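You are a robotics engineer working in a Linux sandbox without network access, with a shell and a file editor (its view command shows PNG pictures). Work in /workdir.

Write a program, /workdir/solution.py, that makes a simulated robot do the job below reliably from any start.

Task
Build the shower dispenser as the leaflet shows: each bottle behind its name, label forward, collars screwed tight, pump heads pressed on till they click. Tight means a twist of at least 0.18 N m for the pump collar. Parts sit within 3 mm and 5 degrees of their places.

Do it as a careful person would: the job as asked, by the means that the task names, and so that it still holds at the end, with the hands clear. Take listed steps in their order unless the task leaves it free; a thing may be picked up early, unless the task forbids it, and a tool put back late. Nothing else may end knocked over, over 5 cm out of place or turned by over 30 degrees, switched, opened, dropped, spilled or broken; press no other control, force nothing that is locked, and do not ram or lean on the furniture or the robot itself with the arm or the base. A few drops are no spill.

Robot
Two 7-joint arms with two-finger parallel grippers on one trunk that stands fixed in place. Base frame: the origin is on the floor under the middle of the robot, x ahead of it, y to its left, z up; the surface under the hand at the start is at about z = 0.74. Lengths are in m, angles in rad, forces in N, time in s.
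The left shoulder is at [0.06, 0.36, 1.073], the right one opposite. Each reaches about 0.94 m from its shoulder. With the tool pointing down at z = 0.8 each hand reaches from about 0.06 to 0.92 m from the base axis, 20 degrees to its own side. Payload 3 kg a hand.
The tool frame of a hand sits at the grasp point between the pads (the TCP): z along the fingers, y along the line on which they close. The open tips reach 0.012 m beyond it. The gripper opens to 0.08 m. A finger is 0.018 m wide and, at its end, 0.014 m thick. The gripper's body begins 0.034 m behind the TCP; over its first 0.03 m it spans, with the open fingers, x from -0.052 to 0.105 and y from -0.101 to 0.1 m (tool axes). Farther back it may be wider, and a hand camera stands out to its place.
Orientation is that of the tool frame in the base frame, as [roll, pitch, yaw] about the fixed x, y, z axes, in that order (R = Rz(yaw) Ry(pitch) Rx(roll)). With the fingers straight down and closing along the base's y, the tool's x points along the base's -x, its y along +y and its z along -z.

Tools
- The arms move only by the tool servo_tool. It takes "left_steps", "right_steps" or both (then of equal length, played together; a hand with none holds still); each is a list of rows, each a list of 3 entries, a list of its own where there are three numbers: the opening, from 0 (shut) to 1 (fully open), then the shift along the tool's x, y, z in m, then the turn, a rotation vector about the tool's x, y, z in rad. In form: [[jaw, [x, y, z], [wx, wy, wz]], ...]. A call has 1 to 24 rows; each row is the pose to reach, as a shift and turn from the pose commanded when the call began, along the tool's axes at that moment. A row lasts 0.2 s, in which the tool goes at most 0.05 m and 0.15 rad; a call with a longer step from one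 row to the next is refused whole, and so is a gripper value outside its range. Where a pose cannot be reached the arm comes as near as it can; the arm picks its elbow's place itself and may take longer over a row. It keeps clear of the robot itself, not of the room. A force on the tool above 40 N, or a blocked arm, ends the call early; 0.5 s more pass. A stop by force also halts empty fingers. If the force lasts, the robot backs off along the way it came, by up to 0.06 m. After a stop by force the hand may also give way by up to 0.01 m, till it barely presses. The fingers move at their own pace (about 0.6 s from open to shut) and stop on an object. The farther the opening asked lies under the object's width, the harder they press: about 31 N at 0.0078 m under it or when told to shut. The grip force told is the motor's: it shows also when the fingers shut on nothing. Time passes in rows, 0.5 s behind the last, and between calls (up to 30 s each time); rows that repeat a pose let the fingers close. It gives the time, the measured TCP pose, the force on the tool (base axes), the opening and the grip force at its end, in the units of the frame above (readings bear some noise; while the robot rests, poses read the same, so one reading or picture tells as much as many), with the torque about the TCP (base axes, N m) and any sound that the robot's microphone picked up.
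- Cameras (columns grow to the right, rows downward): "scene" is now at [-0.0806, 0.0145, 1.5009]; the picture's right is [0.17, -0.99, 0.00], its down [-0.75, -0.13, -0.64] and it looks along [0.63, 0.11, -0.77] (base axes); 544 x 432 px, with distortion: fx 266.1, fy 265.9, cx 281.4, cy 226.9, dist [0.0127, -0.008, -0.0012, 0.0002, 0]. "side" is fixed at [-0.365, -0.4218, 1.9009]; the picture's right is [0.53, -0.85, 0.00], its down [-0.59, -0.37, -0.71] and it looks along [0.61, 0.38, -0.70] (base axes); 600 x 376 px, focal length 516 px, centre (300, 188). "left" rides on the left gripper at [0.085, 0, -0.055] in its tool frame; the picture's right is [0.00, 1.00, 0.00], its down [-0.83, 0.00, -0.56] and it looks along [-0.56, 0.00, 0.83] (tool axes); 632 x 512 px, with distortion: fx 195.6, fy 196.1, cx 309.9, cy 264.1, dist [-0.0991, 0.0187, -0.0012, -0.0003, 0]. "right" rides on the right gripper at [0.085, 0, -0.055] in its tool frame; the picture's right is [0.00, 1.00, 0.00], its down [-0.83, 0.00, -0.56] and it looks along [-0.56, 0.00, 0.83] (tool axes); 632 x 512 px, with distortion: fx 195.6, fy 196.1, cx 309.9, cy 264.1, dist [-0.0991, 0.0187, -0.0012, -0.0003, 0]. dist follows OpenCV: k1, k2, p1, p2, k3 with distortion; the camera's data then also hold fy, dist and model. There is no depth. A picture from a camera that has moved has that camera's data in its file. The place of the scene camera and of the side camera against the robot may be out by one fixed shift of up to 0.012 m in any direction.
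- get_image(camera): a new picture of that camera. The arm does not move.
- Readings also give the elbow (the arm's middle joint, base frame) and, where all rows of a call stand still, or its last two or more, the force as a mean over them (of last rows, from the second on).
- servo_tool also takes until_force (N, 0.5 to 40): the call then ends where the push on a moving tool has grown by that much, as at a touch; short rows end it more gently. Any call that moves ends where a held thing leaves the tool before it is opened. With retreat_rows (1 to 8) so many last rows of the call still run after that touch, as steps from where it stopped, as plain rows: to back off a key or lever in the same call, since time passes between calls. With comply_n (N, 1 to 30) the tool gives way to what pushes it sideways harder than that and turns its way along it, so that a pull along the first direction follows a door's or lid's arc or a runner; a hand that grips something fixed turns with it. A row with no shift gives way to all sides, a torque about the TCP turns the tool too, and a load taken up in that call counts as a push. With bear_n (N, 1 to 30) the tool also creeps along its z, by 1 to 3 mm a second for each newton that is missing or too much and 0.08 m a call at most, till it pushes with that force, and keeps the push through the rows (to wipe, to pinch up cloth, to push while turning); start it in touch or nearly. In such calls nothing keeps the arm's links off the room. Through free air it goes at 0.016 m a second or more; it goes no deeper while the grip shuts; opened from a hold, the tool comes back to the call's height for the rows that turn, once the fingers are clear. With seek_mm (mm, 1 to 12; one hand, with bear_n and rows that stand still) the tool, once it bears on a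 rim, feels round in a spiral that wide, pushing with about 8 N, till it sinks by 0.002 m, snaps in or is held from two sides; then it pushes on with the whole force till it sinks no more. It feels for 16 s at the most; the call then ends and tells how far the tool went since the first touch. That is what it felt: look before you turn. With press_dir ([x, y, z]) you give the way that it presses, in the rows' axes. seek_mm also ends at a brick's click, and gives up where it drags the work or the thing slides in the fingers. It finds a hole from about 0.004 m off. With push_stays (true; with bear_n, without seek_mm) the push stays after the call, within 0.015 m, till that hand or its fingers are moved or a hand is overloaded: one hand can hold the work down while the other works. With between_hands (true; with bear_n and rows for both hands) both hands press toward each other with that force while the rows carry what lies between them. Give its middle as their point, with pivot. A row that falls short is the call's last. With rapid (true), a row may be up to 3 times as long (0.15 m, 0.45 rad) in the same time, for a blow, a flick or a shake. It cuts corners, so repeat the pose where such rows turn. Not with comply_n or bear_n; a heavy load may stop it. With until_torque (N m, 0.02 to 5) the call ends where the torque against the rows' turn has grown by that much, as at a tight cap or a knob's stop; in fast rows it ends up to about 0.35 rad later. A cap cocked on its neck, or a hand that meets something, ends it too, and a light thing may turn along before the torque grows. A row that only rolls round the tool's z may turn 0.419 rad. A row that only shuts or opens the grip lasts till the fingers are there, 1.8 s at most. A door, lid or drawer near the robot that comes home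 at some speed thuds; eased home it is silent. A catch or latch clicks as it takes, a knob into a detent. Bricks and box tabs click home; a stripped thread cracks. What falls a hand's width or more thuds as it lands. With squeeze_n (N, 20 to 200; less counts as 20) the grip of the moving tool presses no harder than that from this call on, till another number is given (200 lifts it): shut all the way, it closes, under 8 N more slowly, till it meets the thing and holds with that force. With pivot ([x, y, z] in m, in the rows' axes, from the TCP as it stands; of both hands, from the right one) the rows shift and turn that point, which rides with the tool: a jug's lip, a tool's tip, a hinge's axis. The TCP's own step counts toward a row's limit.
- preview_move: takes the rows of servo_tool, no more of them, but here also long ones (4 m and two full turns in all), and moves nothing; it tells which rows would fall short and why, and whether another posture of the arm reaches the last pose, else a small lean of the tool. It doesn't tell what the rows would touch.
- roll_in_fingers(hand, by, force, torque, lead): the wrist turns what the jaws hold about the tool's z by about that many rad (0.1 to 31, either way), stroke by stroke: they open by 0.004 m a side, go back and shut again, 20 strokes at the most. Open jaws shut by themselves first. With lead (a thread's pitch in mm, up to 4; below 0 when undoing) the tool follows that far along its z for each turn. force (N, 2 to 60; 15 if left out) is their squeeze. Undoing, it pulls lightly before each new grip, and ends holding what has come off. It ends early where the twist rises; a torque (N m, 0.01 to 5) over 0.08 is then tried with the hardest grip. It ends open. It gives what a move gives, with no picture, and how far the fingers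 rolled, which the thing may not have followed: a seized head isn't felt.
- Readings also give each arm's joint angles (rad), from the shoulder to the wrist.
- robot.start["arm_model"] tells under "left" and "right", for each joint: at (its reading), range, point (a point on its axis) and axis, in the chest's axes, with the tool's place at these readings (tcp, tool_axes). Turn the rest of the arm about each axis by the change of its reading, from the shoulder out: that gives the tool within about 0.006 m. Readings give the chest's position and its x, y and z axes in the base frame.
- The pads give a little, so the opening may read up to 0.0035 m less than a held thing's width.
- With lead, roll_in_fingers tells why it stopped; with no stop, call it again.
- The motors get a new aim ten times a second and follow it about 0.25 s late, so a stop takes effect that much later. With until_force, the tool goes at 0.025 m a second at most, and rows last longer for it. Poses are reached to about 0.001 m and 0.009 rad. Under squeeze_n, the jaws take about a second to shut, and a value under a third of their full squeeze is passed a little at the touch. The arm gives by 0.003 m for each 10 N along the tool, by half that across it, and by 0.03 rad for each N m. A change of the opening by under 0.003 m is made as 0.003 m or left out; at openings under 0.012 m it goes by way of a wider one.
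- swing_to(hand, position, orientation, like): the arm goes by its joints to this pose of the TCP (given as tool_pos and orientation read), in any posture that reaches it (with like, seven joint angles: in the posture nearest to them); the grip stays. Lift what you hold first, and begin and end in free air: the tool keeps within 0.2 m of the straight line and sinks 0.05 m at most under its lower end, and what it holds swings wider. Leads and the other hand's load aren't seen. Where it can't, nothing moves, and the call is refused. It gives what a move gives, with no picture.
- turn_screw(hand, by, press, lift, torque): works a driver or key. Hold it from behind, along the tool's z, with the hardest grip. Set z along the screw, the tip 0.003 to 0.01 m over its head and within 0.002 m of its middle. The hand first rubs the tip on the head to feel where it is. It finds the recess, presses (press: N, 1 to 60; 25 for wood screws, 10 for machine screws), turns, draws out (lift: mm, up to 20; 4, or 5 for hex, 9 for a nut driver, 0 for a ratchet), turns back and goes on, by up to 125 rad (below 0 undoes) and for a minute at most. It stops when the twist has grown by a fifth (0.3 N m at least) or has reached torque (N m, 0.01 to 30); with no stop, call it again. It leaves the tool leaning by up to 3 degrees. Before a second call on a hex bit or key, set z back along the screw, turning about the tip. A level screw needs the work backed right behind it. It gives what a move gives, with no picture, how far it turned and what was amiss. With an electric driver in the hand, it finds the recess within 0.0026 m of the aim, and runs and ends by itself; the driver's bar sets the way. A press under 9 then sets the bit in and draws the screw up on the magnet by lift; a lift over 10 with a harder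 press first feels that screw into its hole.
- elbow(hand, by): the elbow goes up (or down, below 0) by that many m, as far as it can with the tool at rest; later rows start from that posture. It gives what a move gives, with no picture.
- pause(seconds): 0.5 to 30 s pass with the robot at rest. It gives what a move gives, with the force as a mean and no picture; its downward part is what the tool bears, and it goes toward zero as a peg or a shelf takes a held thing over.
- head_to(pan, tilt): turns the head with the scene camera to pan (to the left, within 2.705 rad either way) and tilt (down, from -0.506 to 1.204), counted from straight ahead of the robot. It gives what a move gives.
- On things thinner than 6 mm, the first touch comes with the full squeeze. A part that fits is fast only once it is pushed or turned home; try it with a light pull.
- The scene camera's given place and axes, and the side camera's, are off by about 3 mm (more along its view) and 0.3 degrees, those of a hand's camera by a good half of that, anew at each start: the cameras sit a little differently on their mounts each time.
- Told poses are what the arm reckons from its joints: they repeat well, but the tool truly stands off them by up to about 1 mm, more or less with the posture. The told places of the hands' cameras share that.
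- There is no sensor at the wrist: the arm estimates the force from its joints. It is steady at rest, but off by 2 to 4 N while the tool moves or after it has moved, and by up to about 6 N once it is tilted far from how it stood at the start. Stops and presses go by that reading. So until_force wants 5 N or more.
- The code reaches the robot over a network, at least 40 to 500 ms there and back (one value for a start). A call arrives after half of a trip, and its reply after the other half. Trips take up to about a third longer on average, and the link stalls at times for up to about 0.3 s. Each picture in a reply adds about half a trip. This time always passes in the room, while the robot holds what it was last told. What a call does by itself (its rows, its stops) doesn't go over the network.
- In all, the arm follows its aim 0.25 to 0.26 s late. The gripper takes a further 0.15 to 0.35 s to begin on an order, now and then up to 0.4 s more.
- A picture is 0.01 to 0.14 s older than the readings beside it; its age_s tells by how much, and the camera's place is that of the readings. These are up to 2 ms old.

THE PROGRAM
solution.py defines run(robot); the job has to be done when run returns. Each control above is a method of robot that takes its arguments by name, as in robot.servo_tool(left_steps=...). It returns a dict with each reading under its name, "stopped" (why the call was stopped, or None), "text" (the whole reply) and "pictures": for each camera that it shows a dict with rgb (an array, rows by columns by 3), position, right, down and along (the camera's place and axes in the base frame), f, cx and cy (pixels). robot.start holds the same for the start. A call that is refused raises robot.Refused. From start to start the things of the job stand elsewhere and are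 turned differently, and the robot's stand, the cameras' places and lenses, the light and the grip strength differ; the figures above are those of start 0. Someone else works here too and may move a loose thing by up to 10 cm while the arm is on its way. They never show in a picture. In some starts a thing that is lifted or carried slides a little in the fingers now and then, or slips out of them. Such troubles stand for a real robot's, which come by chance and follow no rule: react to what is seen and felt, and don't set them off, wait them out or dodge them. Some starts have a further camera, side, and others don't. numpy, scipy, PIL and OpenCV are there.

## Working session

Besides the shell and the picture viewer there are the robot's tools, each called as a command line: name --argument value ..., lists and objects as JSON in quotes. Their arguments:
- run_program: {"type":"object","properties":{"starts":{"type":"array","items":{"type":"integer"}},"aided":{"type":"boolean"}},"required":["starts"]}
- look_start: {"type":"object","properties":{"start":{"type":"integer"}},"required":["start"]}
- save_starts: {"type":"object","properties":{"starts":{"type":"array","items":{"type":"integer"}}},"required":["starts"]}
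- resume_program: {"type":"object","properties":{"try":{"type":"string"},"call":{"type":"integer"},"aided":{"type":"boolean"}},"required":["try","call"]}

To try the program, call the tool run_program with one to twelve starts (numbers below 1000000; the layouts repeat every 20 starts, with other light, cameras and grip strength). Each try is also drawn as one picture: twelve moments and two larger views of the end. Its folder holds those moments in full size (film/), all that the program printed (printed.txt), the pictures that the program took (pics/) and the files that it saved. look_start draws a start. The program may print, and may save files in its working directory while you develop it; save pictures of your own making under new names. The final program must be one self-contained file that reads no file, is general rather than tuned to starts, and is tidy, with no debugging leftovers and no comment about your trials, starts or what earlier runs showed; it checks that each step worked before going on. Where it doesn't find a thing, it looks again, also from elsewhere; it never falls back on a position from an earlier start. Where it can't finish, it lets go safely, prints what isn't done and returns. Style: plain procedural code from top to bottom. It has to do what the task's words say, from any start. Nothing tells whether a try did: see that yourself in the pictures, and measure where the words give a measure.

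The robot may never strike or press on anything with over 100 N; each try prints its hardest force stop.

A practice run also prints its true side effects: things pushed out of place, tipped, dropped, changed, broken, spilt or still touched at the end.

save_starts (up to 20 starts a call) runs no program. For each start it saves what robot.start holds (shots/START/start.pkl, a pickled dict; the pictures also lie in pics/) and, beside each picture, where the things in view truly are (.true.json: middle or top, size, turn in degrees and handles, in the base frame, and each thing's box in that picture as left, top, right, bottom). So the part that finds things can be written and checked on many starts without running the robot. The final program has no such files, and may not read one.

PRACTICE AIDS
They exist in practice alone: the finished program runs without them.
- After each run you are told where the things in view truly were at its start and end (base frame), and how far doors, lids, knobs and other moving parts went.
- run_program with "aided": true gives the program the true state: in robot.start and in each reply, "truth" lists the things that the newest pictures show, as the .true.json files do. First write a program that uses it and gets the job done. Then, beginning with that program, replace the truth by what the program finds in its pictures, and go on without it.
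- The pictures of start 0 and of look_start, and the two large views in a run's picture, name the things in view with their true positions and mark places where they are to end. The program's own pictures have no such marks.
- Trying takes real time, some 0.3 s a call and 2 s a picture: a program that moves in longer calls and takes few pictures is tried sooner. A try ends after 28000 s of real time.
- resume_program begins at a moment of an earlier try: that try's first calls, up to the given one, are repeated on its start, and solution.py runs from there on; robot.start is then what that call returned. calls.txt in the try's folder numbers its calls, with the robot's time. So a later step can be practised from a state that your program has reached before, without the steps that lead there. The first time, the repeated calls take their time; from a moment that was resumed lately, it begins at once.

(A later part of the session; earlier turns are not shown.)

```bash
cd /workdir && cat src/e_plan.py src/f_move.py
```

```text
# ---------------------------------------------------------------- reach, room and grasps

NO_WAY = SimpleNamespace(cost=np.inf)
# Grips that cost more than this are a last resort.
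FAIR = 8.9
# The turns, in degrees from that at its goal, with which a part may be set down on its way.
RELAY_TURNS = range(-160, 161, 40)


def shoulder(hand):
    return np.array([0.06, 0.36 * SIDE[hand], 1.073])


def bearing(hand, point):
    x, y, _ = point - shoulder(hand)
    return np.arctan2(y, x)


def easy_yaw(hand, point):
    """The hand's turn that leaves the last joint in the middle of its range."""
    return bearing(hand, point) - SIDE[hand] * 45 * DEG


def hand_pose(point, yaw, tilt=0.0):
    """Fingers down; at yaw 0 they close along y, with the camera on the robot's side."""
    return shift(*point) @ spin(z=yaw) @ spin(y=tilt) @ DOWN


def split(hand, T):
    """Position, yaw and lean of a tool pose, such that blending them keeps the wrist in its range."""
    axis = np.cross([0, 0, -1], T[:3, 2])
    lean = axis * np.arctan2(norm(axis), -T[2, 2]) / max(norm(axis), 1e-12)
    easy = easy_yaw(hand, T[:3, 3])
    yaw = easy + wrap(yaw_of(spin(*-lean) @ T @ DOWN) - easy)
    return np.r_[T[:3, 3], yaw, apply(spin(z=-yaw), lean)[:2]]


def join(v):
    return shift(*v[:3]) @ spin(z=v[3]) @ spin(v[4], v[5]) @ DOWN


def wrist_of(T):
    return T[:3, 3] - 0.207 * T[:3, 2]


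def stretch(hand, T):
    """The distance from the shoulder to the wrist's middle joint that a tool pose asks for."""
    d = wrist_of(T) - shoulder(hand)
    along = d @ T[:3, 2]
    return np.hypot(np.sqrt(d @ d - along * along) - 0.088, along)


def within_reach(hand, T):
    """The pose, drawn level toward the shoulder if it lies beyond the arm's reach."""
    while stretch(hand, T) > 0.709:
        T = shift(*apply(spin(z=bearing(hand, T[:3, 3])), np.array([-0.003, 0, 0]))) @ T
    return T


def parking_spot(side):
    return apply(world.kit, np.array([-0.15, 0.28 * side, 0.3]))


def arm_cost(hand, T, lift):
    """How awkward a tool pose, and the same pose lifted, is for the arm with its elbow up."""
    reach = max(stretch(hand, T), stretch(hand, shift(z=lift) @ T))
    heading = bearing(hand, wrist_of(T))
    out, _, up = apply(spin(z=-heading), wrist_of(T) - shoulder(hand))
    forward, sideways, down = apply(spin(z=-heading), T[:3, 2])
    # A hand in line with the forearm can lean sideways only if the elbow swings far out.
    bend = (np.arctan2(out - 0.088, -up) - np.arctan2(forward, -down)
            - np.interp(stretch(hand, T), (0.3, 0.5, 0.7), (1.16, 0.92, 0.45)))
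    roll = SIDE[hand] * (split(hand, T)[3] - heading)
    wound = abs(roll + 45 * DEG) + 0.7 * abs(sideways)
    # The elbow also swings outward as the wrist winds up; the arm has to stay over the work place.
    ahead = np.interp(out, (0.5, 0.8), (0.12, 0.29))
    elbow = 0.36 + ahead * SIDE[hand] * np.sin(heading) + max(0, 0.02 - 0.033 * roll) * np.cos(heading)
    room = SIDE[hand] * world.kit[1, 3] + 0.415
    if (reach > 0.707 or wound > 138 * DEG or bend < -0.2 or abs(sideways) > 0.1 + max(0, bend)
            or elbow > max(0.35, room + 0.03) or SIDE[hand] * wrist_of(T)[1] > room + 0.05
            or norm((wrist_of(T) - parking_spot(-SIDE[hand]))[:2]) < 0.19):
        return np.inf
    return (150 * max(0, reach - 0.69) + 4 * max(0, wound - 110 * DEG) + 50 * max(0, elbow - room)
            + 0.2 * abs(roll + 0.4) + abs(sideways))


def obstacles(thing):
    """All else as upright prisms: frame, half lengths, corner radius and top."""
    prisms = []
    for is_round, T, half in blockers_for(thing) + placed([LEAFLET], world.kit):
        longest = T[:3, np.argmax(half * norm(T[:2, :3], axis=0))]
        frame = shift(*T[:3, 3]) @ spin(z=np.arctan2(longest[1], longest[0]))
        a, b, c = np.abs(frame[:3, :3].T @ T[:3, :3]) @ half
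        radius = min(a, b) if is_round and abs(T[2, 2]) > 0.9 else 0
        prisms.append((frame, a - radius, b - radius, radius, T[2, 3] + c))
    return prisms


def clearance(P, prisms):
    """The least gap, up to 0.03 m, between points and prisms; a gap in height counts threefold."""
    least, low, centre = 0.03, P[:, 2].min(), P[:, :2].mean(0)
    for frame, a, b, radius, top in prisms:
        if top > low - least / 3 and np.hypot(*(frame[:2, 3] - centre)) < 0.2 + a + b:
            near = P[P[:, 2] < top + least / 3]
            x, y = np.abs((near[:, :2] - frame[:2, 3]) @ frame[:2, :2]).T
            aside = np.hypot(np.maximum(x - a, 0), np.maximum(y - b, 0)) - radius
            least = min(least, np.maximum(aside, 3 * (near[:, 2] - top)).min())
    return least


def points_down(T):
    """Whether a tool pose leans no more than the hand can near the board, and hardly to the side."""
    return T[2, 2] < -np.cos(56 * DEG) and abs(T[2, 1]) < np.sin(14 * DEG)


def pose_cost(hand, T, points, prisms, lift=0.0):
    """How awkward a tool pose is: endless where the arm can't take it or the hand has no room."""
    cost = arm_cost(hand, T, lift) if points_down(T) else np.inf
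    if np.isinf(cost):
        return cost
    P = apply(T, points)
    gap, heights = clearance(P, prisms), P[:, 2] - ground(P, 0.003)
    if gap < 0.002 or heights.min() < 0.0008 or heights[:len(PALM)].min() < 0.004:
        return np.inf
    return cost + 400 * max(0, 0.012 - gap)


def ceiling(thing):
    """A height at which a foot or finger passes over everything else."""
    return max(prism[-1] for prism in obstacles(thing)[:-1]) + 0.015


@lru_cache(maxsize=None)
def hold_pose(spot, yaw, tilt):
    """The tool pose in a part's frame with the finger tips at a grip's spot; angles in degrees."""
    height = 0.007 * abs(np.cos(tilt * DEG)) + 0.009 * abs(np.sin(tilt * DEG))
    return spin(z=yaw * DEG) @ hand_pose(np.add(spot, (0, 0, height)), 0, tilt * DEG) @ shift(z=-0.005)


def has_fallen(thing):
    return bool(lean_of(thing.pose) > 30 * DEG)


def must_stand_up(thing):
    """Whether a part has to be set on its foot before it can go to its seat."""
    return thing.kind in FALLEN_GRIPS and has_fallen(thing)


def fouls_itself(kind, hold):
    """Whether the palm would meet the very part that the fingers hold."""
    P = apply(hold, PALM)
    return any((np.abs(apply(inv(middle), P)) < half + 0.002).all(1).any()
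               for _, middle, half in SHAPES[kind]['solids'])


def short_of(thing, goal, hold):
    """The tool pose in which a part is let go at goal. So near the board, the hand can't lean far enough
    to tip a small part all the way: that is let go a little early, and settles by itself."""
    T = goal @ hold
    if thing.kind in SMALL and lean_of(thing.pose) > lean_of(goal) + 60 * DEG:
        return shift(z=0.0105) @ T @ spin(y=-np.sign(T[2, 0]) * SMALL[thing.kind] * DEG)
    return T


def plan_grasp(thing, goal, alike, limit=np.inf):
    """The easiest way to take a part and set it down at goal, or at goal turned by one of alike.
    Where room is short the hand leans, or stands aside so that one finger draws the part in.
    A way that has been tried twice counts as harder."""
    prisms, top = obstacles(thing), ceiling(thing)
    grips = GRIPS[thing.kind] + (FALLEN_GRIPS[thing.kind] if must_stand_up(thing) else [])
    asides = (0, -0.01, 0.01, -0.018, 0.018) if thing.kind in SMALL and not has_fallen(thing) else (0,)
    hands = [h for h in HANDS if (inv(world.kit) @ thing.pose)[1, 3] * SIDE[h] > -0.1]
    leans = np.array([lean_of(thing.pose), lean_of(goal)]) / DEG
    drawbacks = [min(i, 1) + 8 * (norm(g.spot[:2]) > 0.004) for i, g in enumerate(grips)]
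    tilts = [tilt for tilt in range(-180, 180, 5) if np.abs(leans - abs(tilt)).max() < 57]
    options = sorted((norm(leans - abs(tilt)) / 14 + 200 * abs(aside) + drawbacks[i], hand, i, tilt, aside)
                     for hand, i, tilt, aside in product(hands, range(len(grips)), tilts, asides)
                     if i or abs(tilt) <= 90)
    best = NO_WAY
    for base, hand, i, tilt, aside in options:
        if base > min(best.cost - 0.5, limit):
            break
        spot, width, ways = grips[i].spot, grips[i].width, grips[i].ways
        if i and fouls_itself(thing.kind, hold_pose(spot, ways[0], tilt)):
            continue
        opening = width + (0.01 + 2 * abs(aside) if aside else grips[i].spare)
        wide, narrow = hand_points(opening), hand_points(width + 0.01)
        puts = {}
        for way in ways:
            if not any(points_down(goal @ hold_pose(spot, (way + turn) % 360, tilt)) for turn in alike):
                continue
            take = hold_pose(spot, way, tilt) @ shift(y=aside)
            cost = base + pose_cost(hand, thing.pose @ take, wide, prisms, top - thing.pose[2, 3])
            cost += 3 * (sum(np.abs(take - earlier.take).max() < 0.2 for earlier in thing.tried) // 2)
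            for turn in alike if cost < best.cost else ():
                yaw = (way + turn) % 360
                if yaw not in puts:
                    put = short_of(thing, goal, hold_pose(spot, yaw, tilt))
                    puts[yaw] = pose_cost(hand, put, narrow, prisms, top - goal[2, 3])
                total = cost + puts[yaw] + 0.3 * abs(wrap(yaw_of(thing.pose) - yaw_of(goal) - turn * DEG))
                if total < best.cost:
                    end = short_of(thing, goal, hold_pose(spot, yaw, tilt)) @ inv(hold_pose(spot, way, tilt))
                    best = SimpleNamespace(cost=total, hand=hand, take=take, width=width, opening=opening,
                                           across=spot[1], goal=end)
    return best


def free_places(thing, rests, yaws):
    """Where on the board a part has room in one of the given rests, the places nearest to it first."""
    prisms, edges = obstacles(thing), SHAPES[thing.kind]['edges'][::3, :3]
    spots = apply(world.kit, grid(np.arange(-0.15, 0.1, 0.045), span(0.3, 0.05), [0]))
    for spot, yaw, rest in product(sorted(spots, key=lambda p: norm(p - thing.pose[:3, 3])), yaws, rests):
        place = shift(*spot) @ spin(z=yaw) @ rest
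        P = apply(place, edges)
        if clearance(P, prisms) > 0.02 and ground(P).min() == world.kit[2, 3]:
            yield place


def next_rests(thing):
    """The rests that a part can be set down in on its way: on its foot or, if it is upside down, on its side."""
    return RESTS[thing.kind][-1] if lean_of(thing.pose) > 150 * DEG else [np.eye(4)]


def onward_cost(thing, place, goal):
    """The cost of a part's next move from place: to goal or, for one that has fallen over, to its next rest."""
    start, thing.pose = thing.pose, place
    if must_stand_up(thing):
        foot = next(free_places(thing, next_rests(thing), [yaw_of(goal)]), None)
        grasp = NO_WAY if foot is None else plan_grasp(thing, foot, RELAY_TURNS, FAIR)
    else:
        grasp = plan_grasp(thing, goal, KINDS[thing.kind].alike)
    thing.pose = start
    return grasp.cost


def plan_via(thing, places, goal, limit=np.inf):
    """The easiest among the first few ways to set a part down at one of places,
    from where it can go on toward goal, if that is given."""
    ways = []
    for place in places:
        later = 0 if goal is None else onward_cost(thing, place, goal)
        grasp = NO_WAY if np.isinf(later) else plan_grasp(thing, place, KINDS[thing.kind].alike, limit)
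        if grasp is not NO_WAY:
            grasp.cost += later
            ways.append(grasp)
        if len(ways) == 25:
            break
    return min(ways, key=lambda way: way.cost, default=NO_WAY)


def plan_relay(thing, goal):
    """A move to a free place from which a part can be taken on to goal; or, for one that has fallen
    over, to where it lies better."""
    if plan_grasp(thing, thing.pose, [0]) is NO_WAY:
        return NO_WAY
    yaws = yaw_of(goal) + np.array(RELAY_TURNS) * DEG
    if thing.kind in STORES:
        standing = [world.kit @ store for store in STORES[thing.kind] if not overlaps(thing, world.kit @ store)]
    else:
        rests = next_rests(thing)
        is_plain_ring = thing.kind == 'collar' and lean_of(rests[0]) == 0
        standing = list(islice(free_places(thing, rests, [0] if is_plain_ring else yaws), 90 * len(rests)))
    lying = []
    if has_fallen(thing) and thing.kind != 'bar':
        roll = np.arctan2(thing.pose[2, 1], -thing.pose[2, 0]) / DEG
        lean = 82.5 if thing.kind == 'pump' else 180 if lean_of(thing.pose) > 150 * DEG else 90
        lying = [place for place in free_places(thing, [toppled(thing.kind, roll, lean)], yaws)
                 if all(np.abs(place - earlier.goal).max() > 0.06 for earlier in thing.tried)]
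    routes = (standing, goal, FAIR), (lying, goal, FAIR), (standing, goal), (lying, goal), (lying, None)
    return next((grasp for grasp in (plan_via(thing, *route) for route in routes) if grasp is not NO_WAY), NO_WAY)


def viewpoint(hand, point, yaw):
    """A tool pose in easy reach from which the camera looks down on a point of the board."""
    inward = shoulder(hand) + [0.4, -0.2 * SIDE[hand], 0] - point
    inward = np.r_[inward[:2] / norm(inward[:2]), 0]
    above = np.r_[point[:2], world.kit[2, 3] + 0.2]
    options = [(hand_pose(above + pull * inward, yaw + turn), 20 * pull + 2 * abs(turn))
               for pull in np.arange(0, 0.35, 0.03) for turn in span(60 * DEG, 20 * DEG)]
    points, prisms = hand_points(0.08), obstacles(None)
    return min(options, key=lambda option: option[1] + pose_cost(hand, option[0], points, prisms))[0]


def plan_strokes(collar):
    """The hand with the widest free arc round a collar, and that arc's ends."""
    point, prisms = np.r_[collar.pose[:2, 3], world.kit[2, 3] + 0.127], obstacles(collar)
    points, best = hand_points(0.042), (-np.inf,)
    for hand in HANDS:
        bonus = 0.5 * (hand == world.busy) - 100 * max(0, stretch(hand, hand_pose(point, 0)) - 0.69)
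        low = None
        for yaw in easy_yaw(hand, point) + span(120 * DEG, 5 * DEG):
            T = hand_pose(point, yaw)
            if np.isinf(pose_cost(hand, T, points, prisms, 0.05)) or clearance(apply(T, points), prisms) < 0.0035:
                low = None
                continue
            low = yaw if low is None else low
            if 30 * DEG < yaw - low < 202 * DEG:
                best = max(best, (yaw - low + bonus, hand, low, yaw))
    if len(best) == 1:
        raise Trouble('there is no room to turn a collar')
    return best[1:]


def plan_press(point):
    """The hand and the pose with which the shut fingers come straight down on a point most easily,
    the camera standing well to one side. At the end of its reach the hand leans toward its shoulder."""
    points, prisms = hand_points(0), obstacles(None)
    options = []
    for hand, yaw, lean in product(HANDS, span(90 * DEG, 10 * DEG), (0, 2, 5, 10)):
        axis = apply(spin(z=bearing(hand, point)), np.array([0, -lean * DEG, 0]))
        T = shift(*point) @ spin(*axis) @ hand_pose((0, 0, 0), yaw)
        cost = pose_cost(hand, T, points, prisms, 0.04) + 3 * abs(abs(yaw) - 1.2) + 0.7 * (hand != world.busy) + lean
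        options.append((cost, hand, T))
    cost, hand, T = min(options, key=lambda option: option[0])
    if np.isinf(cost):
        raise Trouble('a pump head is out of reach')
    return hand, T


# ---------------------------------------------------------------- moving and looking

def reading(hand, name):
    return world.reply[f'{hand}_{name}']


def tool_pose(hand):
    """The measured tool pose, with the correction from the hand's last picture."""
    T = shift(*reading(hand, 'tool_pos'))
    T[:3, :3] = Rotation.from_euler('xyz', reading(hand, 'orientation')).as_matrix()
    return world.correction[hand] @ T


def servo(hand, poses, opening=None, **options):
    """One call of rows; tells whether it ended at a touch that was asked for."""
    if opening is not None:
        world.opening[hand] = min(opening, 0.08)
    steps = [untwist(inv(world.aim[hand]) @ T) for T in poses]
    rows = [[float(world.opening[hand] / 0.08), d[:3].tolist(), d[3:].tolist()] for d in steps]
    world.reply = world.robot.servo_tool(**{f'{hand}_steps': rows}, **options)
    world.fast |= any(sound in str(world.reply.get('heard')) for sound in ('snap', 'click'))
    stopped = world.reply['stopped']
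    short = any('out of reach' in name for name in world.reply)
    world.aim[hand] = tool_pose(hand) if stopped or short else poses[-1]
    if stopped and 'asked' not in stopped:
        raise Trouble(stopped)
    miss = untwist(inv(world.aim[hand]) @ poses[-1])
    if not stopped and (norm(miss[:3]) > 0.008 or norm(miss[3:]) > 0.06):
        raise Trouble('the arm does not reach')
    return bool(stopped)


def move(hand, T, opening=None, step=0.045, **options):
    """Goes straight to T in rows of at most step; tells whether a touch ended it."""
    while True:
        start = split(hand, world.aim[hand])
        d = split(hand, T) - start
        turn = 0.4 if np.abs(d[[0, 1, 2, 4, 5]]).max() < 1e-6 else min(0.14, 4.5 * step + 0.01)
        n = int(max(norm(d[:3]) / step, (abs(d[3]) + norm(d[4:])) / turn)) + 1
        touched = servo(hand, [join(start + d * (i + 1) / n) for i in range(min(n, 24))], opening, **options)
        if touched or n <= 24:
            return touched


def rise(hand, by, step=0.045):
    move(hand, shift(z=by) @ world.aim[hand], step=step)


def set_jaws(hand, opening, **options):
    servo(hand, [world.aim[hand]], opening, **options)


def wait(seconds):
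    world.reply = world.robot.pause(seconds=seconds)


def keep_elbow_up(hand):
    """Brings back an elbow that has swung to the side, where it could meet the walls."""
    heading = bearing(hand, wrist_of(world.aim[hand]))
    if abs(apply(spin(z=-heading), reading(hand, 'elbow') - shoulder(hand))[1]) > 0.06:
        world.reply = world.robot.elbow(hand=hand, by=0.2)


def travel(hand, T, opening=None):
    """Goes up, over everything on the board, and down to T; more slowly with a part in hand.
    A hand that leans far is set upright while it turns, or the elbow would swing out."""
    points = hand_points(0.08)
    if world.held:
        points = np.vstack([points, apply(world.in_hand, SHAPES[world.held.kind]['edges'][:, :3])])
    route = [split(hand, world.aim[hand]), split(hand, T)]
    if max(norm(stop[4:]) for stop in route) > 27 * DEG and norm((route[1] - route[0])[3:]) > 10 * DEG:
        route[1:1] = [np.r_[stop[:4], 0, 0] for stop in route]
    hang = max(-(points @ join(stop)[2, :3]).min() for stop in route)
    height = max(ceiling(world.held) + hang, T[2, 3])
    lift, cruise = (0.016, 0.03) if world.held else (0.045, 0.045)
    if world.aim[hand][2, 3] < height - 0.002:
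        move(hand, within_reach(hand, shift(z=height - world.aim[hand][2, 3]) @ world.aim[hand]), step=lift)
    for start, end in zip(route, route[1:]):
        for waypoint in np.linspace(start, end, 2 + int(norm((end - start)[4:]) / (20 * DEG)))[1:]:
            waypoint[2] = height
            move(hand, within_reach(hand, join(waypoint)), opening, cruise)
            keep_elbow_up(hand)
    if norm((world.aim[hand] - T)[:3, 3]) > 0.0005:
        move(hand, within_reach(hand, T), step=cruise)


def park(hand):
    travel(hand, hand_pose(parking_spot(SIDE[hand]), yaw_of(world.kit)))


def use(hand):
    """Only one hand is over the work at a time."""
    if world.busy not in (None, hand):
        park(world.busy)
    world.busy = hand


def snapshot(hand):
    """A picture from the hand at rest, placed by the arm's readings."""
    wait(0.7)
    picture = world.robot.get_image(camera=hand)['pictures'][hand]
    world.aim[hand] = tool_pose(hand)
    world.mount.setdefault(hand, inv(world.aim[hand]) @ camera_pose(picture))
    return make_view(picture, hand, world.aim[hand], reading(hand, 'opening'))


def look(hand):
    """A picture placed by the kit in it, which also corrects the hand's own place."""
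    world.correction[hand] = world.bias[hand]
    view = snapshot(hand)
    if world.held:
        world.held.pose = view['tool'] @ world.in_hand
    world.correction[hand] = align(view) @ world.bias[hand]
    world.aim[hand] = view['tool']
    if world.held:
        world.held.pose = view['tool'] @ world.in_hand
    return view


def look_at_caddy(hand):
    """A picture from over the caddy, and how the caddy has shifted since it was last seen."""
    for _ in range(2):
        view = look(hand)
        change = follow_caddy(view)
        if change is not None:
            return view, change
        rise(hand, 0.04, 0.016)
    raise Trouble('the caddy is not to be seen')


def views_from(hand, places, take=look):
    """Pictures from over each (point, yaw)."""
    use(hand)
    views = []
    for point, yaw in places:
        travel(hand, viewpoint(hand, point, yaw), 0.08)
        views.append(take(hand))
    return views
```

```bash
cd /workdir && cat src/g_steps.py
```

```text
# ---------------------------------------------------------------- finding everything

def overview(hand):
    """Places from which a hand sees its half of the board from two sides."""
    return [(apply(world.kit, np.array([x, y * SIDE[hand], 0])), yaw_of(world.kit) + yaw * SIDE[hand] * DEG)
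            for x, y, yaw in ((-0.08, 0.05, 0), (-0.03, 0.23, 0), (0, 0.23, -90))]


def find_work_place():
    """Finds the kit and calibrates both cameras on it; gives the pictures taken for that."""
    for x in (None, 0.4, 0.55):
        for hand in HANDS if x else ():
            move(hand, hand_pose((x, 0.22 * SIDE[hand], 1.08), 0))
        world.kit = world.caddy = find_kit([snapshot(hand) for hand in HANDS])
        if world.kit is not None:
            break
    else:
        raise Trouble('the kit is not to be seen')
    park('left')
    views = []
    for hand, kit_sigma in (('right', 0.005), ('left', 0.001)):
        own = views_from(hand, overview(hand), snapshot)
        kit = calibrate(hand, own, kit_sigma)
        if not views:
            world.kit = world.caddy = kit
        world.bias[hand] = world.kit @ inv(kit)
        views += own
    for view in views:
        view['tool'] = world.bias[view['hand']] @ view['tool']
        align(view)
    return views


def survey():
    """Finds all parts; gives the bottle for each slot, by the colours of bottles and name plates."""
    views = find_work_place()
    for kind in KINDS:
        locate(of_kind(kind), views, apply(world.kit, np.array([-0.03, 0, 0])), 0.38)
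    find_missing()
    plates = [apply(world.caddy, grid([-0.0312], y + span(0.024, 0.002), np.arange(0.009, 0.022, 0.002)))
              for y in SLOTS]
    order = np.argsort([redness(plate, views, solids_of(world.things)) for plate in plates])
    for bottle in of_kind('bottle'):
        bottle.hue = bottle_hue(bottle.pose, views, blockers_for(bottle))
    return dict(zip(order, sorted(of_kind('bottle'), key=lambda t: t.hue)))


def lose(thing, point):
    thing.pose, thing.last_seen = None, point.copy()


def drop_stale(views, point):
    """Forgets the places of the loose parts round a point that the pictures show to be empty."""
    for thing in world.things:
        if thing.pose is not None and thing.slot is None and norm((thing.pose[:3, 3] - point)[:2]) < 0.2:
            _, support, shown = fit_resting(thing, thing.pose, views)
            if support < 0.25 and shown > 0.8:
                lose(thing, thing.pose[:3, 3])


def look_round(thing):
    """Looks for a part round the place where it was last seen."""
    point = thing.last_seen
    side = (inv(world.kit) @ shift(*point))[1, 3]
    hand = world.busy if abs(side) < 0.1 else 'left' if side > 0 else 'right'
    views = views_from(hand, [(point, easy_yaw(hand, point) + SIDE[hand] * turn * DEG) for turn in (50, -40)])
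    drop_stale(views, point)
    if thing.seat is not None and norm((thing.seat[:3, 3] - point)[:2]) < 0.03:
        thing.pose, support = fit_seated(thing, thing.seat, views)
        if support < SURE or not is_near(thing, thing.seat, 0.025):
            thing.pose = None
    locate([thing], views, point, 0.17, thorough=True)


def find_missing():
    """Looks for parts that are not where they were: round their last place, then everywhere."""
    for thing in world.things:
        if thing.pose is None and thing.last_seen is not None:
            look_round(thing)
    for far_side in (False, True):
        if all(t.pose is not None for t in world.things):
            return
        views = []
        for hand in sorted(HANDS, key=lambda h: h != world.busy):
            places = overview(hand)
            if far_side:
                places = [(point + [0.09, 0, 0], yaw - SIDE[hand] * 60 * DEG) for point, yaw in places]
            views += views_from(hand, places)
        for kind in KINDS:
            locate(of_kind(kind), views, world.kit[:3, 3], 0.55)
    for thing in world.things:
        if thing.pose is None:
            raise Trouble(f'a {thing.kind} is not to be found')


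def check_loose_parts(view, thing):
    """Follows the part to be taken, and makes sure that it and those round it are still there."""
    start = thing.pose
    thing.pose, support, _ = fit_any_turn(thing, start, [view])
    if support < 0.38:
        lose(thing, start[:3, 3])
    drop_stale([view], start[:3, 3])
    if any(t.pose is None for t in world.things):
        raise Trouble('a part has been moved')
    if thing.kind == 'bottle':
        read_label(thing, view)
    change = untwist(inv(start) @ thing.pose)
    if norm(change[:3]) > 0.004 or norm(change[3:]) > 8 * DEG:
        raise Trouble(f'the {thing.kind} is not quite where it was')


def make_sure_of_label(bottle):
    """Looks squarely at the broad faces of a standing bottle till it is clear which has the label."""
    hand = 'left' if (inv(world.kit) @ bottle.pose)[1, 3] > -0.1 else 'right'
    easy = easy_yaw(hand, bottle.pose[:3, 3])
    for yaw in sorted(yaw_of(bottle.pose) + np.array([0, np.pi]), key=lambda yaw: abs(wrap(yaw - easy))):
        if bottle.label_weight < 0.5:
            point = bottle.pose[:3, 3] - 0.07 * np.array([np.cos(yaw), np.sin(yaw), 0])
            read_label(bottle, views_from(hand, [(point, yaw)])[0])


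# ---------------------------------------------------------------- taking and setting down

def holds(hand):
    return reading(hand, 'grip_force') > 5 and -0.005 < reading(hand, 'opening') - world.width < 0.003


def pick(thing, grasp):
    hand = grasp.hand
    use(hand)
    travel(hand, shift(z=0.05) @ thing.pose @ grasp.take, grasp.opening)
    above = look(hand)
    check_loose_parts(above, thing)
    if move(hand, thing.pose @ grasp.take, until_force=8):
        if world.aim[hand][2, 3] - (thing.pose @ grasp.take)[2, 3] > 0.002:
            raise Trouble(f'the hand met something on its way to the {thing.kind}')
    view = snapshot(hand)
    pose, _, _ = fit_resting(thing, thing.pose, [above, view], height=0.0005)
    if fit_resting(thing, pose, [view], FINE[-1:])[1] < 0.28 or norm((pose - thing.pose)[:3, 3]) > 0.004:
        raise Trouble(f'the {thing.kind} is not between the fingers')
    world.width = grasp.width
    set_jaws(hand, 0, squeeze_n=200)
    if not holds(hand):
        raise Trouble(f'the fingers did not close on the {thing.kind}')
    # The fingers draw the part to their middle.
    aside = (inv(view['tool']) @ grip_frame(view['tool'], pose))[1, 3] + grasp.across
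    world.held, world.in_hand = thing, shift(y=-aside) @ inv(view['tool']) @ pose
    world.origin = thing.pose = view['tool'] @ world.in_hand
    world.taken_at, world.fast = view['tool'], False


def seat_over(base, goal, view):
    """The goal, moved over the top of the part underneath as the picture shows that."""
    shape = shape_of(base)
    top = shift(z=shape['edges'][:, 2].max())
    pose, support, _ = fit(shape, base.pose, [view], blockers_for(base), base.pose @ top,
                           [0.001, 0.001, 0.0001, 0.006, 0.006, 0.01])
    if support > 0.3:
        base.pose = pose
    return shift(*(base.pose @ top - goal)[:2, 3]) @ goal


def line_up(thing, hand, goal, base, height):
    """Brings the held part over its goal and measures both; gives the goal as seen."""
    for _ in range(3):
        move(hand, shift(z=height) @ goal @ inv(world.in_hand), step=0.02)
        if not holds(hand):
            raise Trouble(f'the {thing.kind} has left the fingers')
        view, shifted = look_at_caddy(hand) if thing.seat is not None else (look(hand), np.eye(4))
        if norm((shifted @ goal - goal)[:3, 3]) > 0.01:
            raise Trouble('the caddy has been moved')
        goal = shifted @ goal
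        thing.pose = fit_held(thing, view)
        change = untwist(inv(view['tool'] @ world.in_hand) @ thing.pose)
        world.in_hand = inv(view['tool']) @ thing.pose
        if base:
            goal = seat_over(base, goal, view)
        if norm(change[:3]) < 0.002 and norm(change[3:]) < 3 * DEG:
            break
        ready = shift(z=KINDS[thing.kind].above) @ goal @ inv(world.in_hand)
        if clearance(apply(ready, PALM), obstacles(thing)) < 0.001:
            raise Trouble(f'the {thing.kind} has slid too far in the fingers')
    return goal


def press_down(hand, depth):
    """A firm, slow push straight down."""
    move(hand, shift(z=-depth) @ world.aim[hand], step=0.001, until_force=28)


def is_fast(hand):
    """Whether the held head is on its stem: it has clicked, or the collar under it follows a short pull."""
    if not world.fast:
        start = world.aim[hand]
        collar = min(of_kind('collar'), key=lambda t: norm((t.pose - start)[:2, 3]))
        rise(hand, 0.008, 0.003)
        pose, _ = fit_seated(collar, collar.pose, [snapshot(hand)])
        world.fast = pose[2, 3] - collar.pose[2, 3] > 0.003
        move(hand, start, step=0.003)
    return world.fast


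def clicks_on(hand, went_in):
    """Presses the held head home, unless it stands on the stem's rim; tells whether it has taken hold."""
    if not (went_in or is_fast(hand)):
        return False
    press_down(hand, 0.02)
    return is_fast(hand)


def lower(thing, hand, goal, base):
    """Carries the held part to its goal and lets it down till it rests there.
    Where it catches on a rim, it tries again a little to each side."""
    kind = KINDS[thing.kind]
    on_open_board = thing.seat is None and thing.kind not in STORES
    slack = 0.012 if on_open_board else kind.slack
    high = max(kind.above, ceiling(thing) - goal[2, 3])
    travel(hand, shift(z=high) @ goal @ inv(world.in_hand))
    if high > kind.above + 0.005:
        goal = line_up(thing, hand, goal, base, high)
    for aside in 0.0012 * np.array([(0, 0), (-1, 0), (1, 0), (0, -1), (0, 1)]):
        goal = line_up(thing, hand, goal, base, kind.above)
        seated = shift(*world.aim[hand][:2, :2] @ aside) @ goal @ inv(world.in_hand)
        move(hand, shift(z=kind.above - 0.002) @ seated)
        move(hand, shift(z=-0.004) @ seated, until_force=8)
        went_in = world.aim[hand][2, 3] - seated[2, 3] < slack
        if thing.kind == 'head' and base:
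            went_in = clicks_on(hand, went_in)
        if went_in:
            return goal
        rise(hand, seated[2, 3] + kind.above - world.aim[hand][2, 3], 0.016)
    raise Trouble(f'the {thing.kind} does not go in')


def let_go(hand):
    thing = world.held
    thing.pose = tool_pose(hand) @ world.in_hand
    set_jaws(hand, world.width + 0.01)
    world.held = None
    rise(hand, 0.05, 0.025)


def see_at(thing, seat, view):
    """Measures a part that should now rest at seat or a little over it."""
    thing.pose, support = fit_seated(thing, seat, [view])
    if support < 0.36:
        lose(thing, seat[:3, 3])
        raise Trouble(f'the {thing.kind} is not where it was put')
    if thing.kind == 'bottle':
        read_label(thing, view)
    if thing.kind == 'head':
        thing.pose = fit_any_turn(thing, thing.pose, [view])[0]


def seat_of(kind, slot):
    return world.caddy @ shift(0, SLOTS[slot], KINDS[kind].seat)


def is_near(thing, goal, height):
    d = thing.pose[:3, 3] - goal[:3, 3]
    return norm(d[:2]) < 0.0035 and -0.007 < d[2] < height


def faces(thing, goal):
    turned = min(abs(wrap(yaw_of(thing.pose) - yaw_of(goal) - turn * DEG)) for turn in KINDS[thing.kind].alike)
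    return turned < 3.5 * DEG and lean_of(thing.pose) < 4 * DEG


def free_hand():
    """Puts back what is still held, unless it is a head on its stem, and opens the fingers."""
    hand, thing = world.busy, world.held
    wait(1.0)
    world.aim[hand] = tool_pose(hand)
    if thing and holds(hand):
        back = (thing.seat if world.fast and thing.seat is not None else world.origin) @ inv(world.in_hand)
        if np.isinf(arm_cost(hand, back, 0)) and not world.fast:
            back = world.taken_at
        if norm((world.aim[hand] - back)[:2, 3]) > 0.01:
            travel(hand, shift(z=KINDS[thing.kind].above) @ back)
        drop = max(0, (world.aim[hand] - back)[2, 3] + 0.002)
        move(hand, shift(z=-drop) @ world.aim[hand], until_force=8)
        let_go(hand)
    elif thing:
        world.held = None
        lose(thing, world.aim[hand][:3, 3])
    if world.opening[hand] == 0:
        set_jaws(hand, reading(hand, 'opening') + 0.01)


def regain():
    """After trouble: frees the hand, looks for what is missing, and checks the caddy's place."""
    for tries_left in (2, 1, 0):
        try:
            free_hand()
            find_missing()
            travel(world.busy, viewpoint(world.busy, world.caddy[:3, 3], yaw_of(world.caddy)))
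            look_at_caddy(world.busy)
            return
        except Trouble:
            if not tries_left:
                raise


def persist(step, *arguments):
    """Repeats a step till it tells that it is done, clearing up after any trouble."""
    reason = 'a part does not come to sit in its place'
    for _ in range(24):
        try:
            if step(*arguments):
                return
        except Trouble as error:
            reason = str(error)
            regain()
    raise Trouble(reason)


def bring(thing, slot, base):
    """Takes a part to its seat, or to a place from which it can be taken there."""
    thing.seat = seat_of(thing.kind, slot)
    if thing.kind == 'bottle' and not has_fallen(thing):
        make_sure_of_label(thing)
    grasp = NO_WAY if must_stand_up(thing) else plan_grasp(thing, thing.seat, KINDS[thing.kind].alike)
    if grasp is NO_WAY:
        grasp, thing.seat, base = plan_relay(thing, thing.seat), None, None
    if grasp is NO_WAY:
        lose(thing, thing.pose[:3, 3])
        raise Trouble(f'there is no way to take the {thing.kind}')
    thing.tried.append(grasp)
    tipped = thing.kind in SMALL and has_fallen(thing)
    pick(thing, grasp)
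    goal = lower(thing, grasp.hand, grasp.goal, base)
    let_go(grasp.hand)
    if tipped:
        lose(thing, goal[:3, 3])
        find_missing()
    else:
        see_at(thing, goal, look(grasp.hand))


def install(thing, slot, base=None):
    """One try at putting a part in its place; tells whether it sits there."""
    def sits():
        seat = seat_of(thing.kind, slot)
        return is_near(thing, seat, 0.002) and faces(thing, seat)

    if thing.kind == 'head':
        if not is_near(thing, seat_of('head', slot), 0.012):
            bring(thing, slot, base)
        elif not faces(thing, world.caddy):
            turn_spout(thing)
        if is_near(thing, seat_of('head', slot), 0.012):
            press_home(thing)
    elif not sits():
        bring(thing, slot, base)
    if sits():
        thing.slot = slot
    return thing.slot is not None


def turn_spout(head):
    """Turns a head on its stem till the spout points to the front."""
    turn = spin(z=wrap(yaw_of(world.caddy) - yaw_of(head.pose)))
    grasp = plan_grasp(head, head.pose @ turn, [0])
    if grasp is NO_WAY:
        raise Trouble('there is no way to turn a pump head')
    pick(head, grasp)
    move(grasp.hand, head.pose @ turn @ inv(world.in_hand), step=0.01)
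    let_go(grasp.hand)


def press_home(head):
    """Presses on a head's top with the shut fingers, which seats it fully and sets it straight.
    Then looks at it from the side, where its spout stands out against the bar."""
    hand, touch = plan_press(head.pose[:3, 3] + [0, 0, 0.034])
    use(hand)
    travel(hand, touch, 0)
    press_down(hand, 0.024)
    move(hand, shift(z=0.02) @ touch)
    set_jaws(hand, 0.06)
    see_at(head, shift(*head.pose[:3, 3]) @ spin(z=yaw_of(world.caddy)), look(hand))


# ---------------------------------------------------------------- screwing

def stroke(hand, point, low, high, squeeze):
    """One turn of the collar to the right, ended gently; gives the twist that it then holds against."""
    move(hand, hand_pose(point, high), 0.042)
    set_jaws(hand, 0, squeeze_n=squeeze)
    if not 0.029 < reading(hand, 'opening') < 0.037:
        raise Trouble('the fingers did not close on the collar')
    unloaded = reading(hand, 'wrist_torque')[2]
    sink = 0.0005 + PITCH * (high - low) / (2 * np.pi)
    move(hand, hand_pose(point - [0, 0, sink], low + 7 * DEG), until_torque=0.28)
    for _ in range(4):
        servo(hand, [world.aim[hand] @ spin(z=turn * DEG) for turn in (3.5, 7)])
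        loaded = reading(hand, 'wrist_torque')[2]
        if loaded - unloaded > 0.3 or split(hand, world.aim[hand])[3] < low + 7 * DEG:
            break
    set_jaws(hand, 0.042, squeeze_n=200)
    return loaded - reading(hand, 'wrist_torque')[2]


def screw(collar):
    """Turns a collar down till two strokes in a row show well over the twist that is asked;
    tells whether it is then down on its neck."""
    hand, low, high = plan_strokes(collar)
    use(hand)
    height = world.kit[2, 3] + 0.13
    travel(hand, hand_pose((*collar.pose[:2, 3], height + 0.045), high), 0.046)
    view, _ = look_at_caddy(hand)
    see_at(collar, collar.pose, view)
    point = np.r_[collar.pose[:2, 3], height]
    move(hand, hand_pose(point + [0, 0, 0.035], high), step=0.02)
    if move(hand, hand_pose(point, high), until_force=8) and world.aim[hand][2, 3] > height + 0.002:
        raise Trouble('the hand met something on its way to the collar')
    twists = [0, 0]
    while min(twists[-2:]) < 0.22 or sum(twists[-2:]) < 0.6:
        if (len(twists) - 6) * (high - low) > 1000 * DEG:
            raise Trouble('a collar does not get tight')
        slips = sum(now < 0.3 and max(before, now) > 0.13 for before, now in zip(twists, twists[1:]))
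        twists.append(stroke(hand, point, low, high, 25 + 2 * slips))
    rise(hand, 0.045)
    view, _ = look_at_caddy(hand)
    seat = shift(*collar.pose[:2, 3], world.kit[2, 3] + SCREWED_SEAT)
    see_at(collar, seat, view)
    return is_near(collar, seat, 0.002)


# ---------------------------------------------------------------- the job

def in_slot(kind, slot):
    return next(t for t in of_kind(kind) if t.slot == slot)


def urgency(bottle):
    """A bottle that has dropped on or beside the caddy goes first; one that lies elsewhere waits for more room.
    One that gives trouble again and again lets the others have their turn."""
    x, y, _ = apply(inv(world.caddy) @ bottle.pose, np.array([0, 0, 0.055]))
    if plan_grasp(bottle, bottle.pose, [0]) is NO_WAY:
        return -np.inf
    return (1 if abs(x) < 0.11 and abs(y) < 0.13 else -has_fallen(bottle)) - len(bottle.tried) // 4


def install_bottles(bottles):
    """One try with the next bottle; tells whether all are in."""
    slot = max((slot for slot in range(3) if bottles[slot].slot is None), key=lambda s: urgency(bottles[s]))
    install(bottles[slot], slot)
    return all(bottle.slot is not None for bottle in bottles.values())


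def install_any(kind, slot, under):
    """One try with the loose part of a kind that is at the slot already, or is the easiest to bring."""
    seat = seat_of(kind, slot)
    thing = min((t for t in of_kind(kind) if t.slot is None),
                key=lambda t: -1 if is_near(t, seat, 0.03) else plan_grasp(t, seat, KINDS[kind].alike).cost)
    return install(thing, slot, in_slot(under, slot))


def build(undone):
    persist(install_bottles, survey())
    undone.remove('bottles')
    persist(install, of_kind('bar')[0], 1)
    undone.remove('locking bar')
    for slot in (2, 1, 0):
        persist(install_any, 'pump', slot, 'bottle')
    undone.remove('pumps')
    for slot in (2, 1, 0):
        persist(install_any, 'collar', slot, 'pump')
        persist(screw, in_slot('collar', slot))
    undone.remove('collars')
    for slot in (2, 1, 0):
        persist(install_any, 'head', slot, 'pump')
    undone.remove('pump heads')


def stand_clear():
    """Takes the working hand away from the work, empty."""
    if world.busy:
        free_hand()
        park(world.busy)


def run(robot):
    kinds = ['bar'] + ['bottle', 'pump', 'collar', 'head'] * 3
    vars(world).update(robot=robot, reply=robot.start, kit=None, busy=None, held=None, fast=False, mount={}, bias={})
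    world.things = [SimpleNamespace(kind=kind, pose=None, last_seen=None, seat=None, slot=None, hue=None,
                                    label_weight=0.0, tried=[]) for kind in kinds]
    world.correction = {hand: np.eye(4) for hand in HANDS}
    world.opening = {hand: 0.08 for hand in HANDS}
    world.aim = {hand: tool_pose(hand) for hand in HANDS}
    undone = ['bottles', 'locking bar', 'pumps', 'collars', 'pump heads']
    try:
        build(undone)
    except (Trouble, robot.Refused) as error:
        print(f'Stopped: {error}. Not done: {", ".join(undone)}.')
    try:
        stand_clear()
    except (Trouble, robot.Refused) as error:
        print(f'The hand is not clear of the work: {error}.')
    if not undone:
        print('The dispenser is built.')
```

```bash
cd /workdir && cat tmp/t12.py; cat tmp/h.py; cat src/dev.py
```

```text
from h import *
import json
def layout(s):
    tj=json.load(open(glob.glob(f'/workdir/shots/{s}/pics/*scene.true.json')[0])); al={}
    for f in glob.glob(f'/workdir/shots/{s}/pics/*.true.json'):
        tj=json.load(open(f)); tj=tj if isinstance(tj,list) else tj[[k for k in tj if isinstance(tj[k],list)][0]]
        for t in tj:
            if 'foot_top_z' in t: al[t['name'],tuple(t['centre'])]=t
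    T=true_things(al.values())
    for t in T: t.slot=None; t.hue=None; t.last_seen=None; t.tried=[]
    world.things=T; C=of_kind('bar')[0].pose; world.kit=world.caddy=shift(C[0,3]+.14,C[1,3],.752); world.busy='left'; world.held=None
def desc(t,g):
    if np.isinf(g.cost): return 'NONE'
    return '%s%.0f'%(g.hand[0],g.cost)+('t%.0f'%(lean_of(g.take@DOWN)/DEG) if lean_of(g.take@DOWN)>.01 else '')+('a' if abs(grip_frame(g.take,np.eye(4))[:3,1]@g.take[:3,3])>.002 else '')
def easiest(k,slot): return min((t for t in of_kind(k) if t.slot is None),key=lambda t:plan_grasp(t,seat_of(k,slot),KINDS[k].alike).cost)
if __name__=='__main__':
  for s in range(20):
    layout(s); out=[]; t0=time.time()
    def do(t,slot):
        goal=world.kit@shift(0,SLOTS[slot],KINDS[t.kind].seat); g=plan_grasp(t,goal,KINDS[t.kind].alike); world.busy=getattr(g,'hand','right'); out.append(desc(t,g) if np.isfinite(g.cost) else 'RELAY:'+desc(t,plan_relay(t,goal))); t.pose=goal; t.slot=slot
    for i,n in enumerate(('gel','cond','sham')): do([t for t in world.things if n in t.name][0],i)
    do(of_kind('bar')[0],1)
    for k in('pump','collar','head'):
        out.append('|')
        for slot in(2,1,0):
            do(easiest(k,slot),slot)
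            if k=='head': h,T=plan_press(in_slot(k,slot).pose[:3,3]+[0,0,.034]); out[-1]+='/'+h[0]; world.busy=h
            if k=='collar':
                h,lo,hi=plan_strokes(in_slot(k,slot)); world.busy=h; out[-1]+='/%s%.0f'%(h[0],(hi-lo)/DEG); in_slot(k,slot).pose[2,3]-=.006
    print(s,world.kit[:2,3],*out,'%.0fs'%(time.time()-t0),flush=True)
import sys,os,pickle,time,glob
os.environ.setdefault('OPENBLAS_NUM_THREADS','1')
sys.path[:0]=['/workdir/tmp']
from logs import load,pic,mont
for f in sorted(glob.glob('/workdir/src/[a-z]_*.py')): exec(compile(open(f).read(),f,'exec'),globals())
cv2.setNumThreads(1)
np.set_printoptions(precision=2,suppress=True,linewidth=200)
def mk(e):
    p=pic(e); v=make_view(p,e['hand'],e['T'],e['opening']); v['rgb']=p['rgb']; v['tag']=e['tag']; return v
def kit_true(L):
    C=[t for e in L if 'pic' in e for t in e['truth'] if t['name']=='locking bar'][0]['centre']; return shift(C[0]+.14,C[1],.752)
def told(L): return {h:[inv(e['T'])@camera_pose(e['pic']) for e in L if 'pic' in e and e['hand']==h][0] for h in HANDS}
def draw(v,Es,crop=None,scale=3,pad=12):
    uvs=[pixels(v,apply(inv(camera_of(v)),E[:,:3])) for E in Es]; uv=np.vstack(uvs)
    if crop is None: crop=np.r_[np.maximum(uv.min(0)-pad,0),np.minimum(uv.max(0)+pad,[632,512])].astype(int)
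    x0,y0,x1,y1=crop; im=cv2.resize(v['rgb'][y0:y1,x0:x1],None,fx=scale,fy=scale,interpolation=cv2.INTER_CUBIC)
    for uv,col in zip(uvs,[(255,0,0),(0,255,255),(255,255,0),(0,255,0),(255,0,255)]*9):
        for p in (uv-[x0,y0]+0.5)*scale-0.5: cv2.circle(im,(int(round(p[0])),int(round(p[1]))),1 if scale>1.5 else 0,col,-1)
    return im[::-1,::-1]
NAME={'bottle':'bottle','bar':'locking bar','pump':'dispenser pump','collar':'pump collar','head':'pump head'}
def true_things(truth):
    out=[]
    for e in truth:
        for k,n in NAME.items():
            if n in e['name']:
                T=shift(e['centre'][0],e['centre'][1],e['foot_top_z'][0])@spin(z=(e['yaw']+90)*DEG)
                out.append(SimpleNamespace(kind=k,name=e['name'],pose=T@shift(0.0085) if k=='head' else T,tilt=e['tilt']))
    return out
def restore(e):
    """world as it was at a logged picture; gives the view (aligned)"""
    world.kit=e['kit']; world.caddy=e.get('caddy',e['kit']); world.mount=dict(e['mount']); world.things=[SimpleNamespace(**{**t,'tried':[]}) for t in e['things']]
    world.held=next((t for t,h in zip(world.things,e['held']) if h),None); world.in_hand=e['in_hand']; world.busy=e['hand']
    v=mk(e)
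    if world.held: world.held.pose=v['tool']@world.in_hand
    if world.kit is not None: align(v)
    if world.held: world.held.pose=v['tool']@world.in_hand
    return v
def at(L,n): return next(e for e in L if 'pic' in e and e['n']==n)


# ================================================================ development wrapper
import pickle, time, traceback, functools
np.set_printoptions(precision=1, suppress=True, linewidth=220)
LOG = []
LOGF = open('log.txt', 'w')
DEV = SimpleNamespace(truth=None, calls=0, depth=0, tq='', cpu=time.process_time())
NAME = {'bottle': 'bottle', 'bar': 'locking bar', 'pump': 'dispenser pump', 'collar': 'pump collar', 'head': 'pump head'}


def say(*a):
    t = world.reply['time'] if hasattr(world, 'reply') else 0
    print('%4.0f #%d' % (t, DEV.calls), ' ' * DEV.depth, *a, file=LOGF)
    LOGF.flush()


def rel(T):
    if T is None:
        return 'None'
    R = inv(world.kit) @ T
    return '(%.1f %.1f %.1f y%.0f l%.1f)' % (*(R[:3, 3] * 1000), yaw_of(R) / DEG, lean_of(R) / DEG)


def off(thing):
    if DEV.truth is None or thing.pose is None:
        return ''
    c = []
    for e in DEV.truth:
        if NAME[thing.kind] in e['name'] and 'foot_top_z' in e:
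            T = shift(e['centre'][0], e['centre'][1], e['foot_top_z'][0]) @ spin(z=(e['yaw'] + 90) * DEG)
            c.append((T @ shift(0.0085) if thing.kind == 'head' else T, e))
    if not c:
        return 'no truth'
    T, e = min(c, key=lambda x: norm(x[0][:3, 3] - thing.pose[:3, 3]))
    return 'err %s y%.0f true tilt %s' % ((thing.pose - T)[:3, 3] * 1000, wrap(yaw_of(thing.pose) - yaw_of(T)) / DEG, e['tilt'])


class Spy:
    def __init__(self, robot):
        self.robot, self.start, self.Refused = robot, robot.start, robot.Refused

    def __getattr__(self, name):
        def call(**kw):
            r = getattr(self.robot, name)(**kw)
            DEV.calls += 1
            if 'truth' in r and r.get('pictures'):
                DEV.truth = r['truth']
            LOG.append(dict(call=name, n=DEV.calls, kw={k: v for k, v in kw.items() if 'steps' not in k},
                            r={k: v for k, v in r.items() if k not in ('truth', 'pictures', 'text')}))
            if name == 'get_image':
                p = dict(r['pictures'][kw['camera']])
                p['png'] = cv2.imencode('.webp', p.pop('rgb'), [cv2.IMWRITE_WEBP_QUALITY, 101])[1] if False else cv2.imencode('.png', p.pop('rgb'), [cv2.IMWRITE_PNG_COMPRESSION, 3])[1]
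                DEV.pic = p
            if r.get('heard'):
                say('HEARD', r['heard'])
            if r.get('stopped') and 'as much as was asked' not in r['stopped']:
                say('STOP', r['stopped'])
            for k in r if name != 'elbow' else ():
                if not k.startswith(('left_', 'right_', 'chest', 'head ', 'stopped', 'time', 'text', 'truth', 'pictures', 'taken', 'heard', 'stops so', 'hardest')) and 'allow a turn' not in k:
                    say('NOTE', k, str(r[k])[:100])
            if 'until_torque' in kw and r['stopped']:
                DEV.tq = r['stopped'][11:17]
            return r
        return call


def _init(self, message):
    Exception.__init__(self, message)
    say('TROUBLE', message)
Trouble.__init__ = _init


def hook(name, after=None, before=None):
    inner = globals()[name]
    @functools.wraps(inner)
    def outer(*a, **k):
        if before:
            before(*a, **k)
        out = inner(*a, **k)
        if after:
            after(out, *a, **k)
        return out
    globals()[name] = outer


def _snap(view, hand):
    LOG.append(dict(tag=traceback.extract_stack()[-5].name + '/' + traceback.extract_stack()[-3].name, hand=hand, pic=DEV.pic, T=view['tool'].copy(), opening=view['opening'], truth=DEV.truth,
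                    n=DEV.calls, time=world.reply['time'], kit=world.kit, caddy=getattr(world, 'caddy', None), mount=dict(world.mount), bias=dict(world.bias), origin=getattr(world, 'origin', None),
                    things=[dict(vars(t)) for t in world.things], held=[t is world.held for t in world.things], in_hand=getattr(world, 'in_hand', None)))


def gdesc(g):
    if np.isinf(g.cost):
        return 'NONE'
    return '%s cost %.1f tilt %.0f yaw %.0f open %.0f' % (g.hand, g.cost, lean_of(g.take @ DOWN) / DEG, yaw_of(g.take @ DOWN) / DEG, g.opening * 1000)


hook('snapshot', _snap)
hook('find_kit', lambda out, v: say('kit', None if out is None else (out[:3, 3] * 1000, round(yaw_of(out) / DEG, 2))))
hook('calibrate', lambda out, h, v, s: say('calibrated', h, out[:3, 3] * 1000, round(yaw_of(out) / DEG, 2)))
hook('survey', lambda out: [say('found', t.kind, rel(t.pose), t.hue and round(t.hue, 2), round(t.label_weight, 1), off(t)) for t in world.things])
hook('install', lambda out, t, s, b=None: say('INSTALLED' if out else 'NOT YET', t.kind, rel(t.pose), off(t), 'cpu %.0f' % (time.process_time() - DEV.cpu)), lambda t, s, b=None: say('== install', t.kind, s, rel(t.pose)))
hook('pick', lambda out, t, g: say('picked', 'open %.1f' % (reading(g.hand, 'opening') * 1000), reading(g.hand, 'grip_force')), lambda t, g: say('pick', gdesc(g), rel(g.goal)))
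hook('check_loose_parts', lambda out, v, t: say('hover', rel(t.pose), off(t)))
def _held(out, t, v):
    d = untwist(inv(t.pose) @ out)
    say('held change', d[:3] * 1000, d[3:] / DEG, off(SimpleNamespace(kind=t.kind, pose=out)))
hook('fit_held', _held)
hook('seat_over', lambda out, b, g, v: say('seat', rel(out), 'base', off(b)))
hook('lower', lambda out, t, h, g, b: say('lowered dz %.1f' % ((world.aim[h] @ world.in_hand - out)[2, 3] * 1000), reading(h, 'contact_force')))
hook('press_down', lambda out, h, d: say('pressed', reading(h, 'contact_force'), rel(world.aim[h])))
hook('see_at', lambda out, t, g, v: say('seen', rel(t.pose), '%.2f' % DEV.sup, off(t)))
hook('stroke', lambda out, h, p, lo, hi, s: (say('stroke %.0f squeeze %d twist %.2f' % ((hi - lo) / DEG, s, out), DEV.tq), setattr(DEV, 'tq', '')))
hook('locate', lambda out, ts, *a, **k: DEV.miss and say('locate', ts[0].kind, [rel(t.pose) for t in DEV.miss]), lambda ts, *a, **k: setattr(DEV, 'miss', [t for t in ts if t.pose is None]))
hook('is_fast', lambda out, h: DEV.was or say('NOTE PULL', out, DEV.sup), lambda h: setattr(DEV, 'was', world.fast))
hook('lose', lambda out, t, p: say('LOSE', t.kind))
hook('plan_relay', lambda out, t, g: say('RELAY', rel(getattr(out, 'goal', None))))
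_fit = fit
def fit(*a, **k):
    out = _fit(*a, **k)
    DEV.fit = out
    return out
hook('follow_caddy', lambda out, v: say('caddy', rel(world.caddy), '%.2f %.2f %.2f' % (yaw_of(inv(world.kit) @ world.caddy) / DEG, *DEV.fit[1:]), 'LOST' if out is None else ''))
hook('fit_seated', lambda out, t, s, v: setattr(DEV, 'sup', out[1]))
_run = run


def run(robot):
    try:
        _run(Spy(robot))
    except Exception as error:
        traceback.print_exc(file=LOGF)
        print('CRASH', repr(error)[:100])
    say('END cpu %.0f' % (time.process_time() - DEV.cpu))
    pickle.dump(LOG, open('log.pkl', 'wb'))
```

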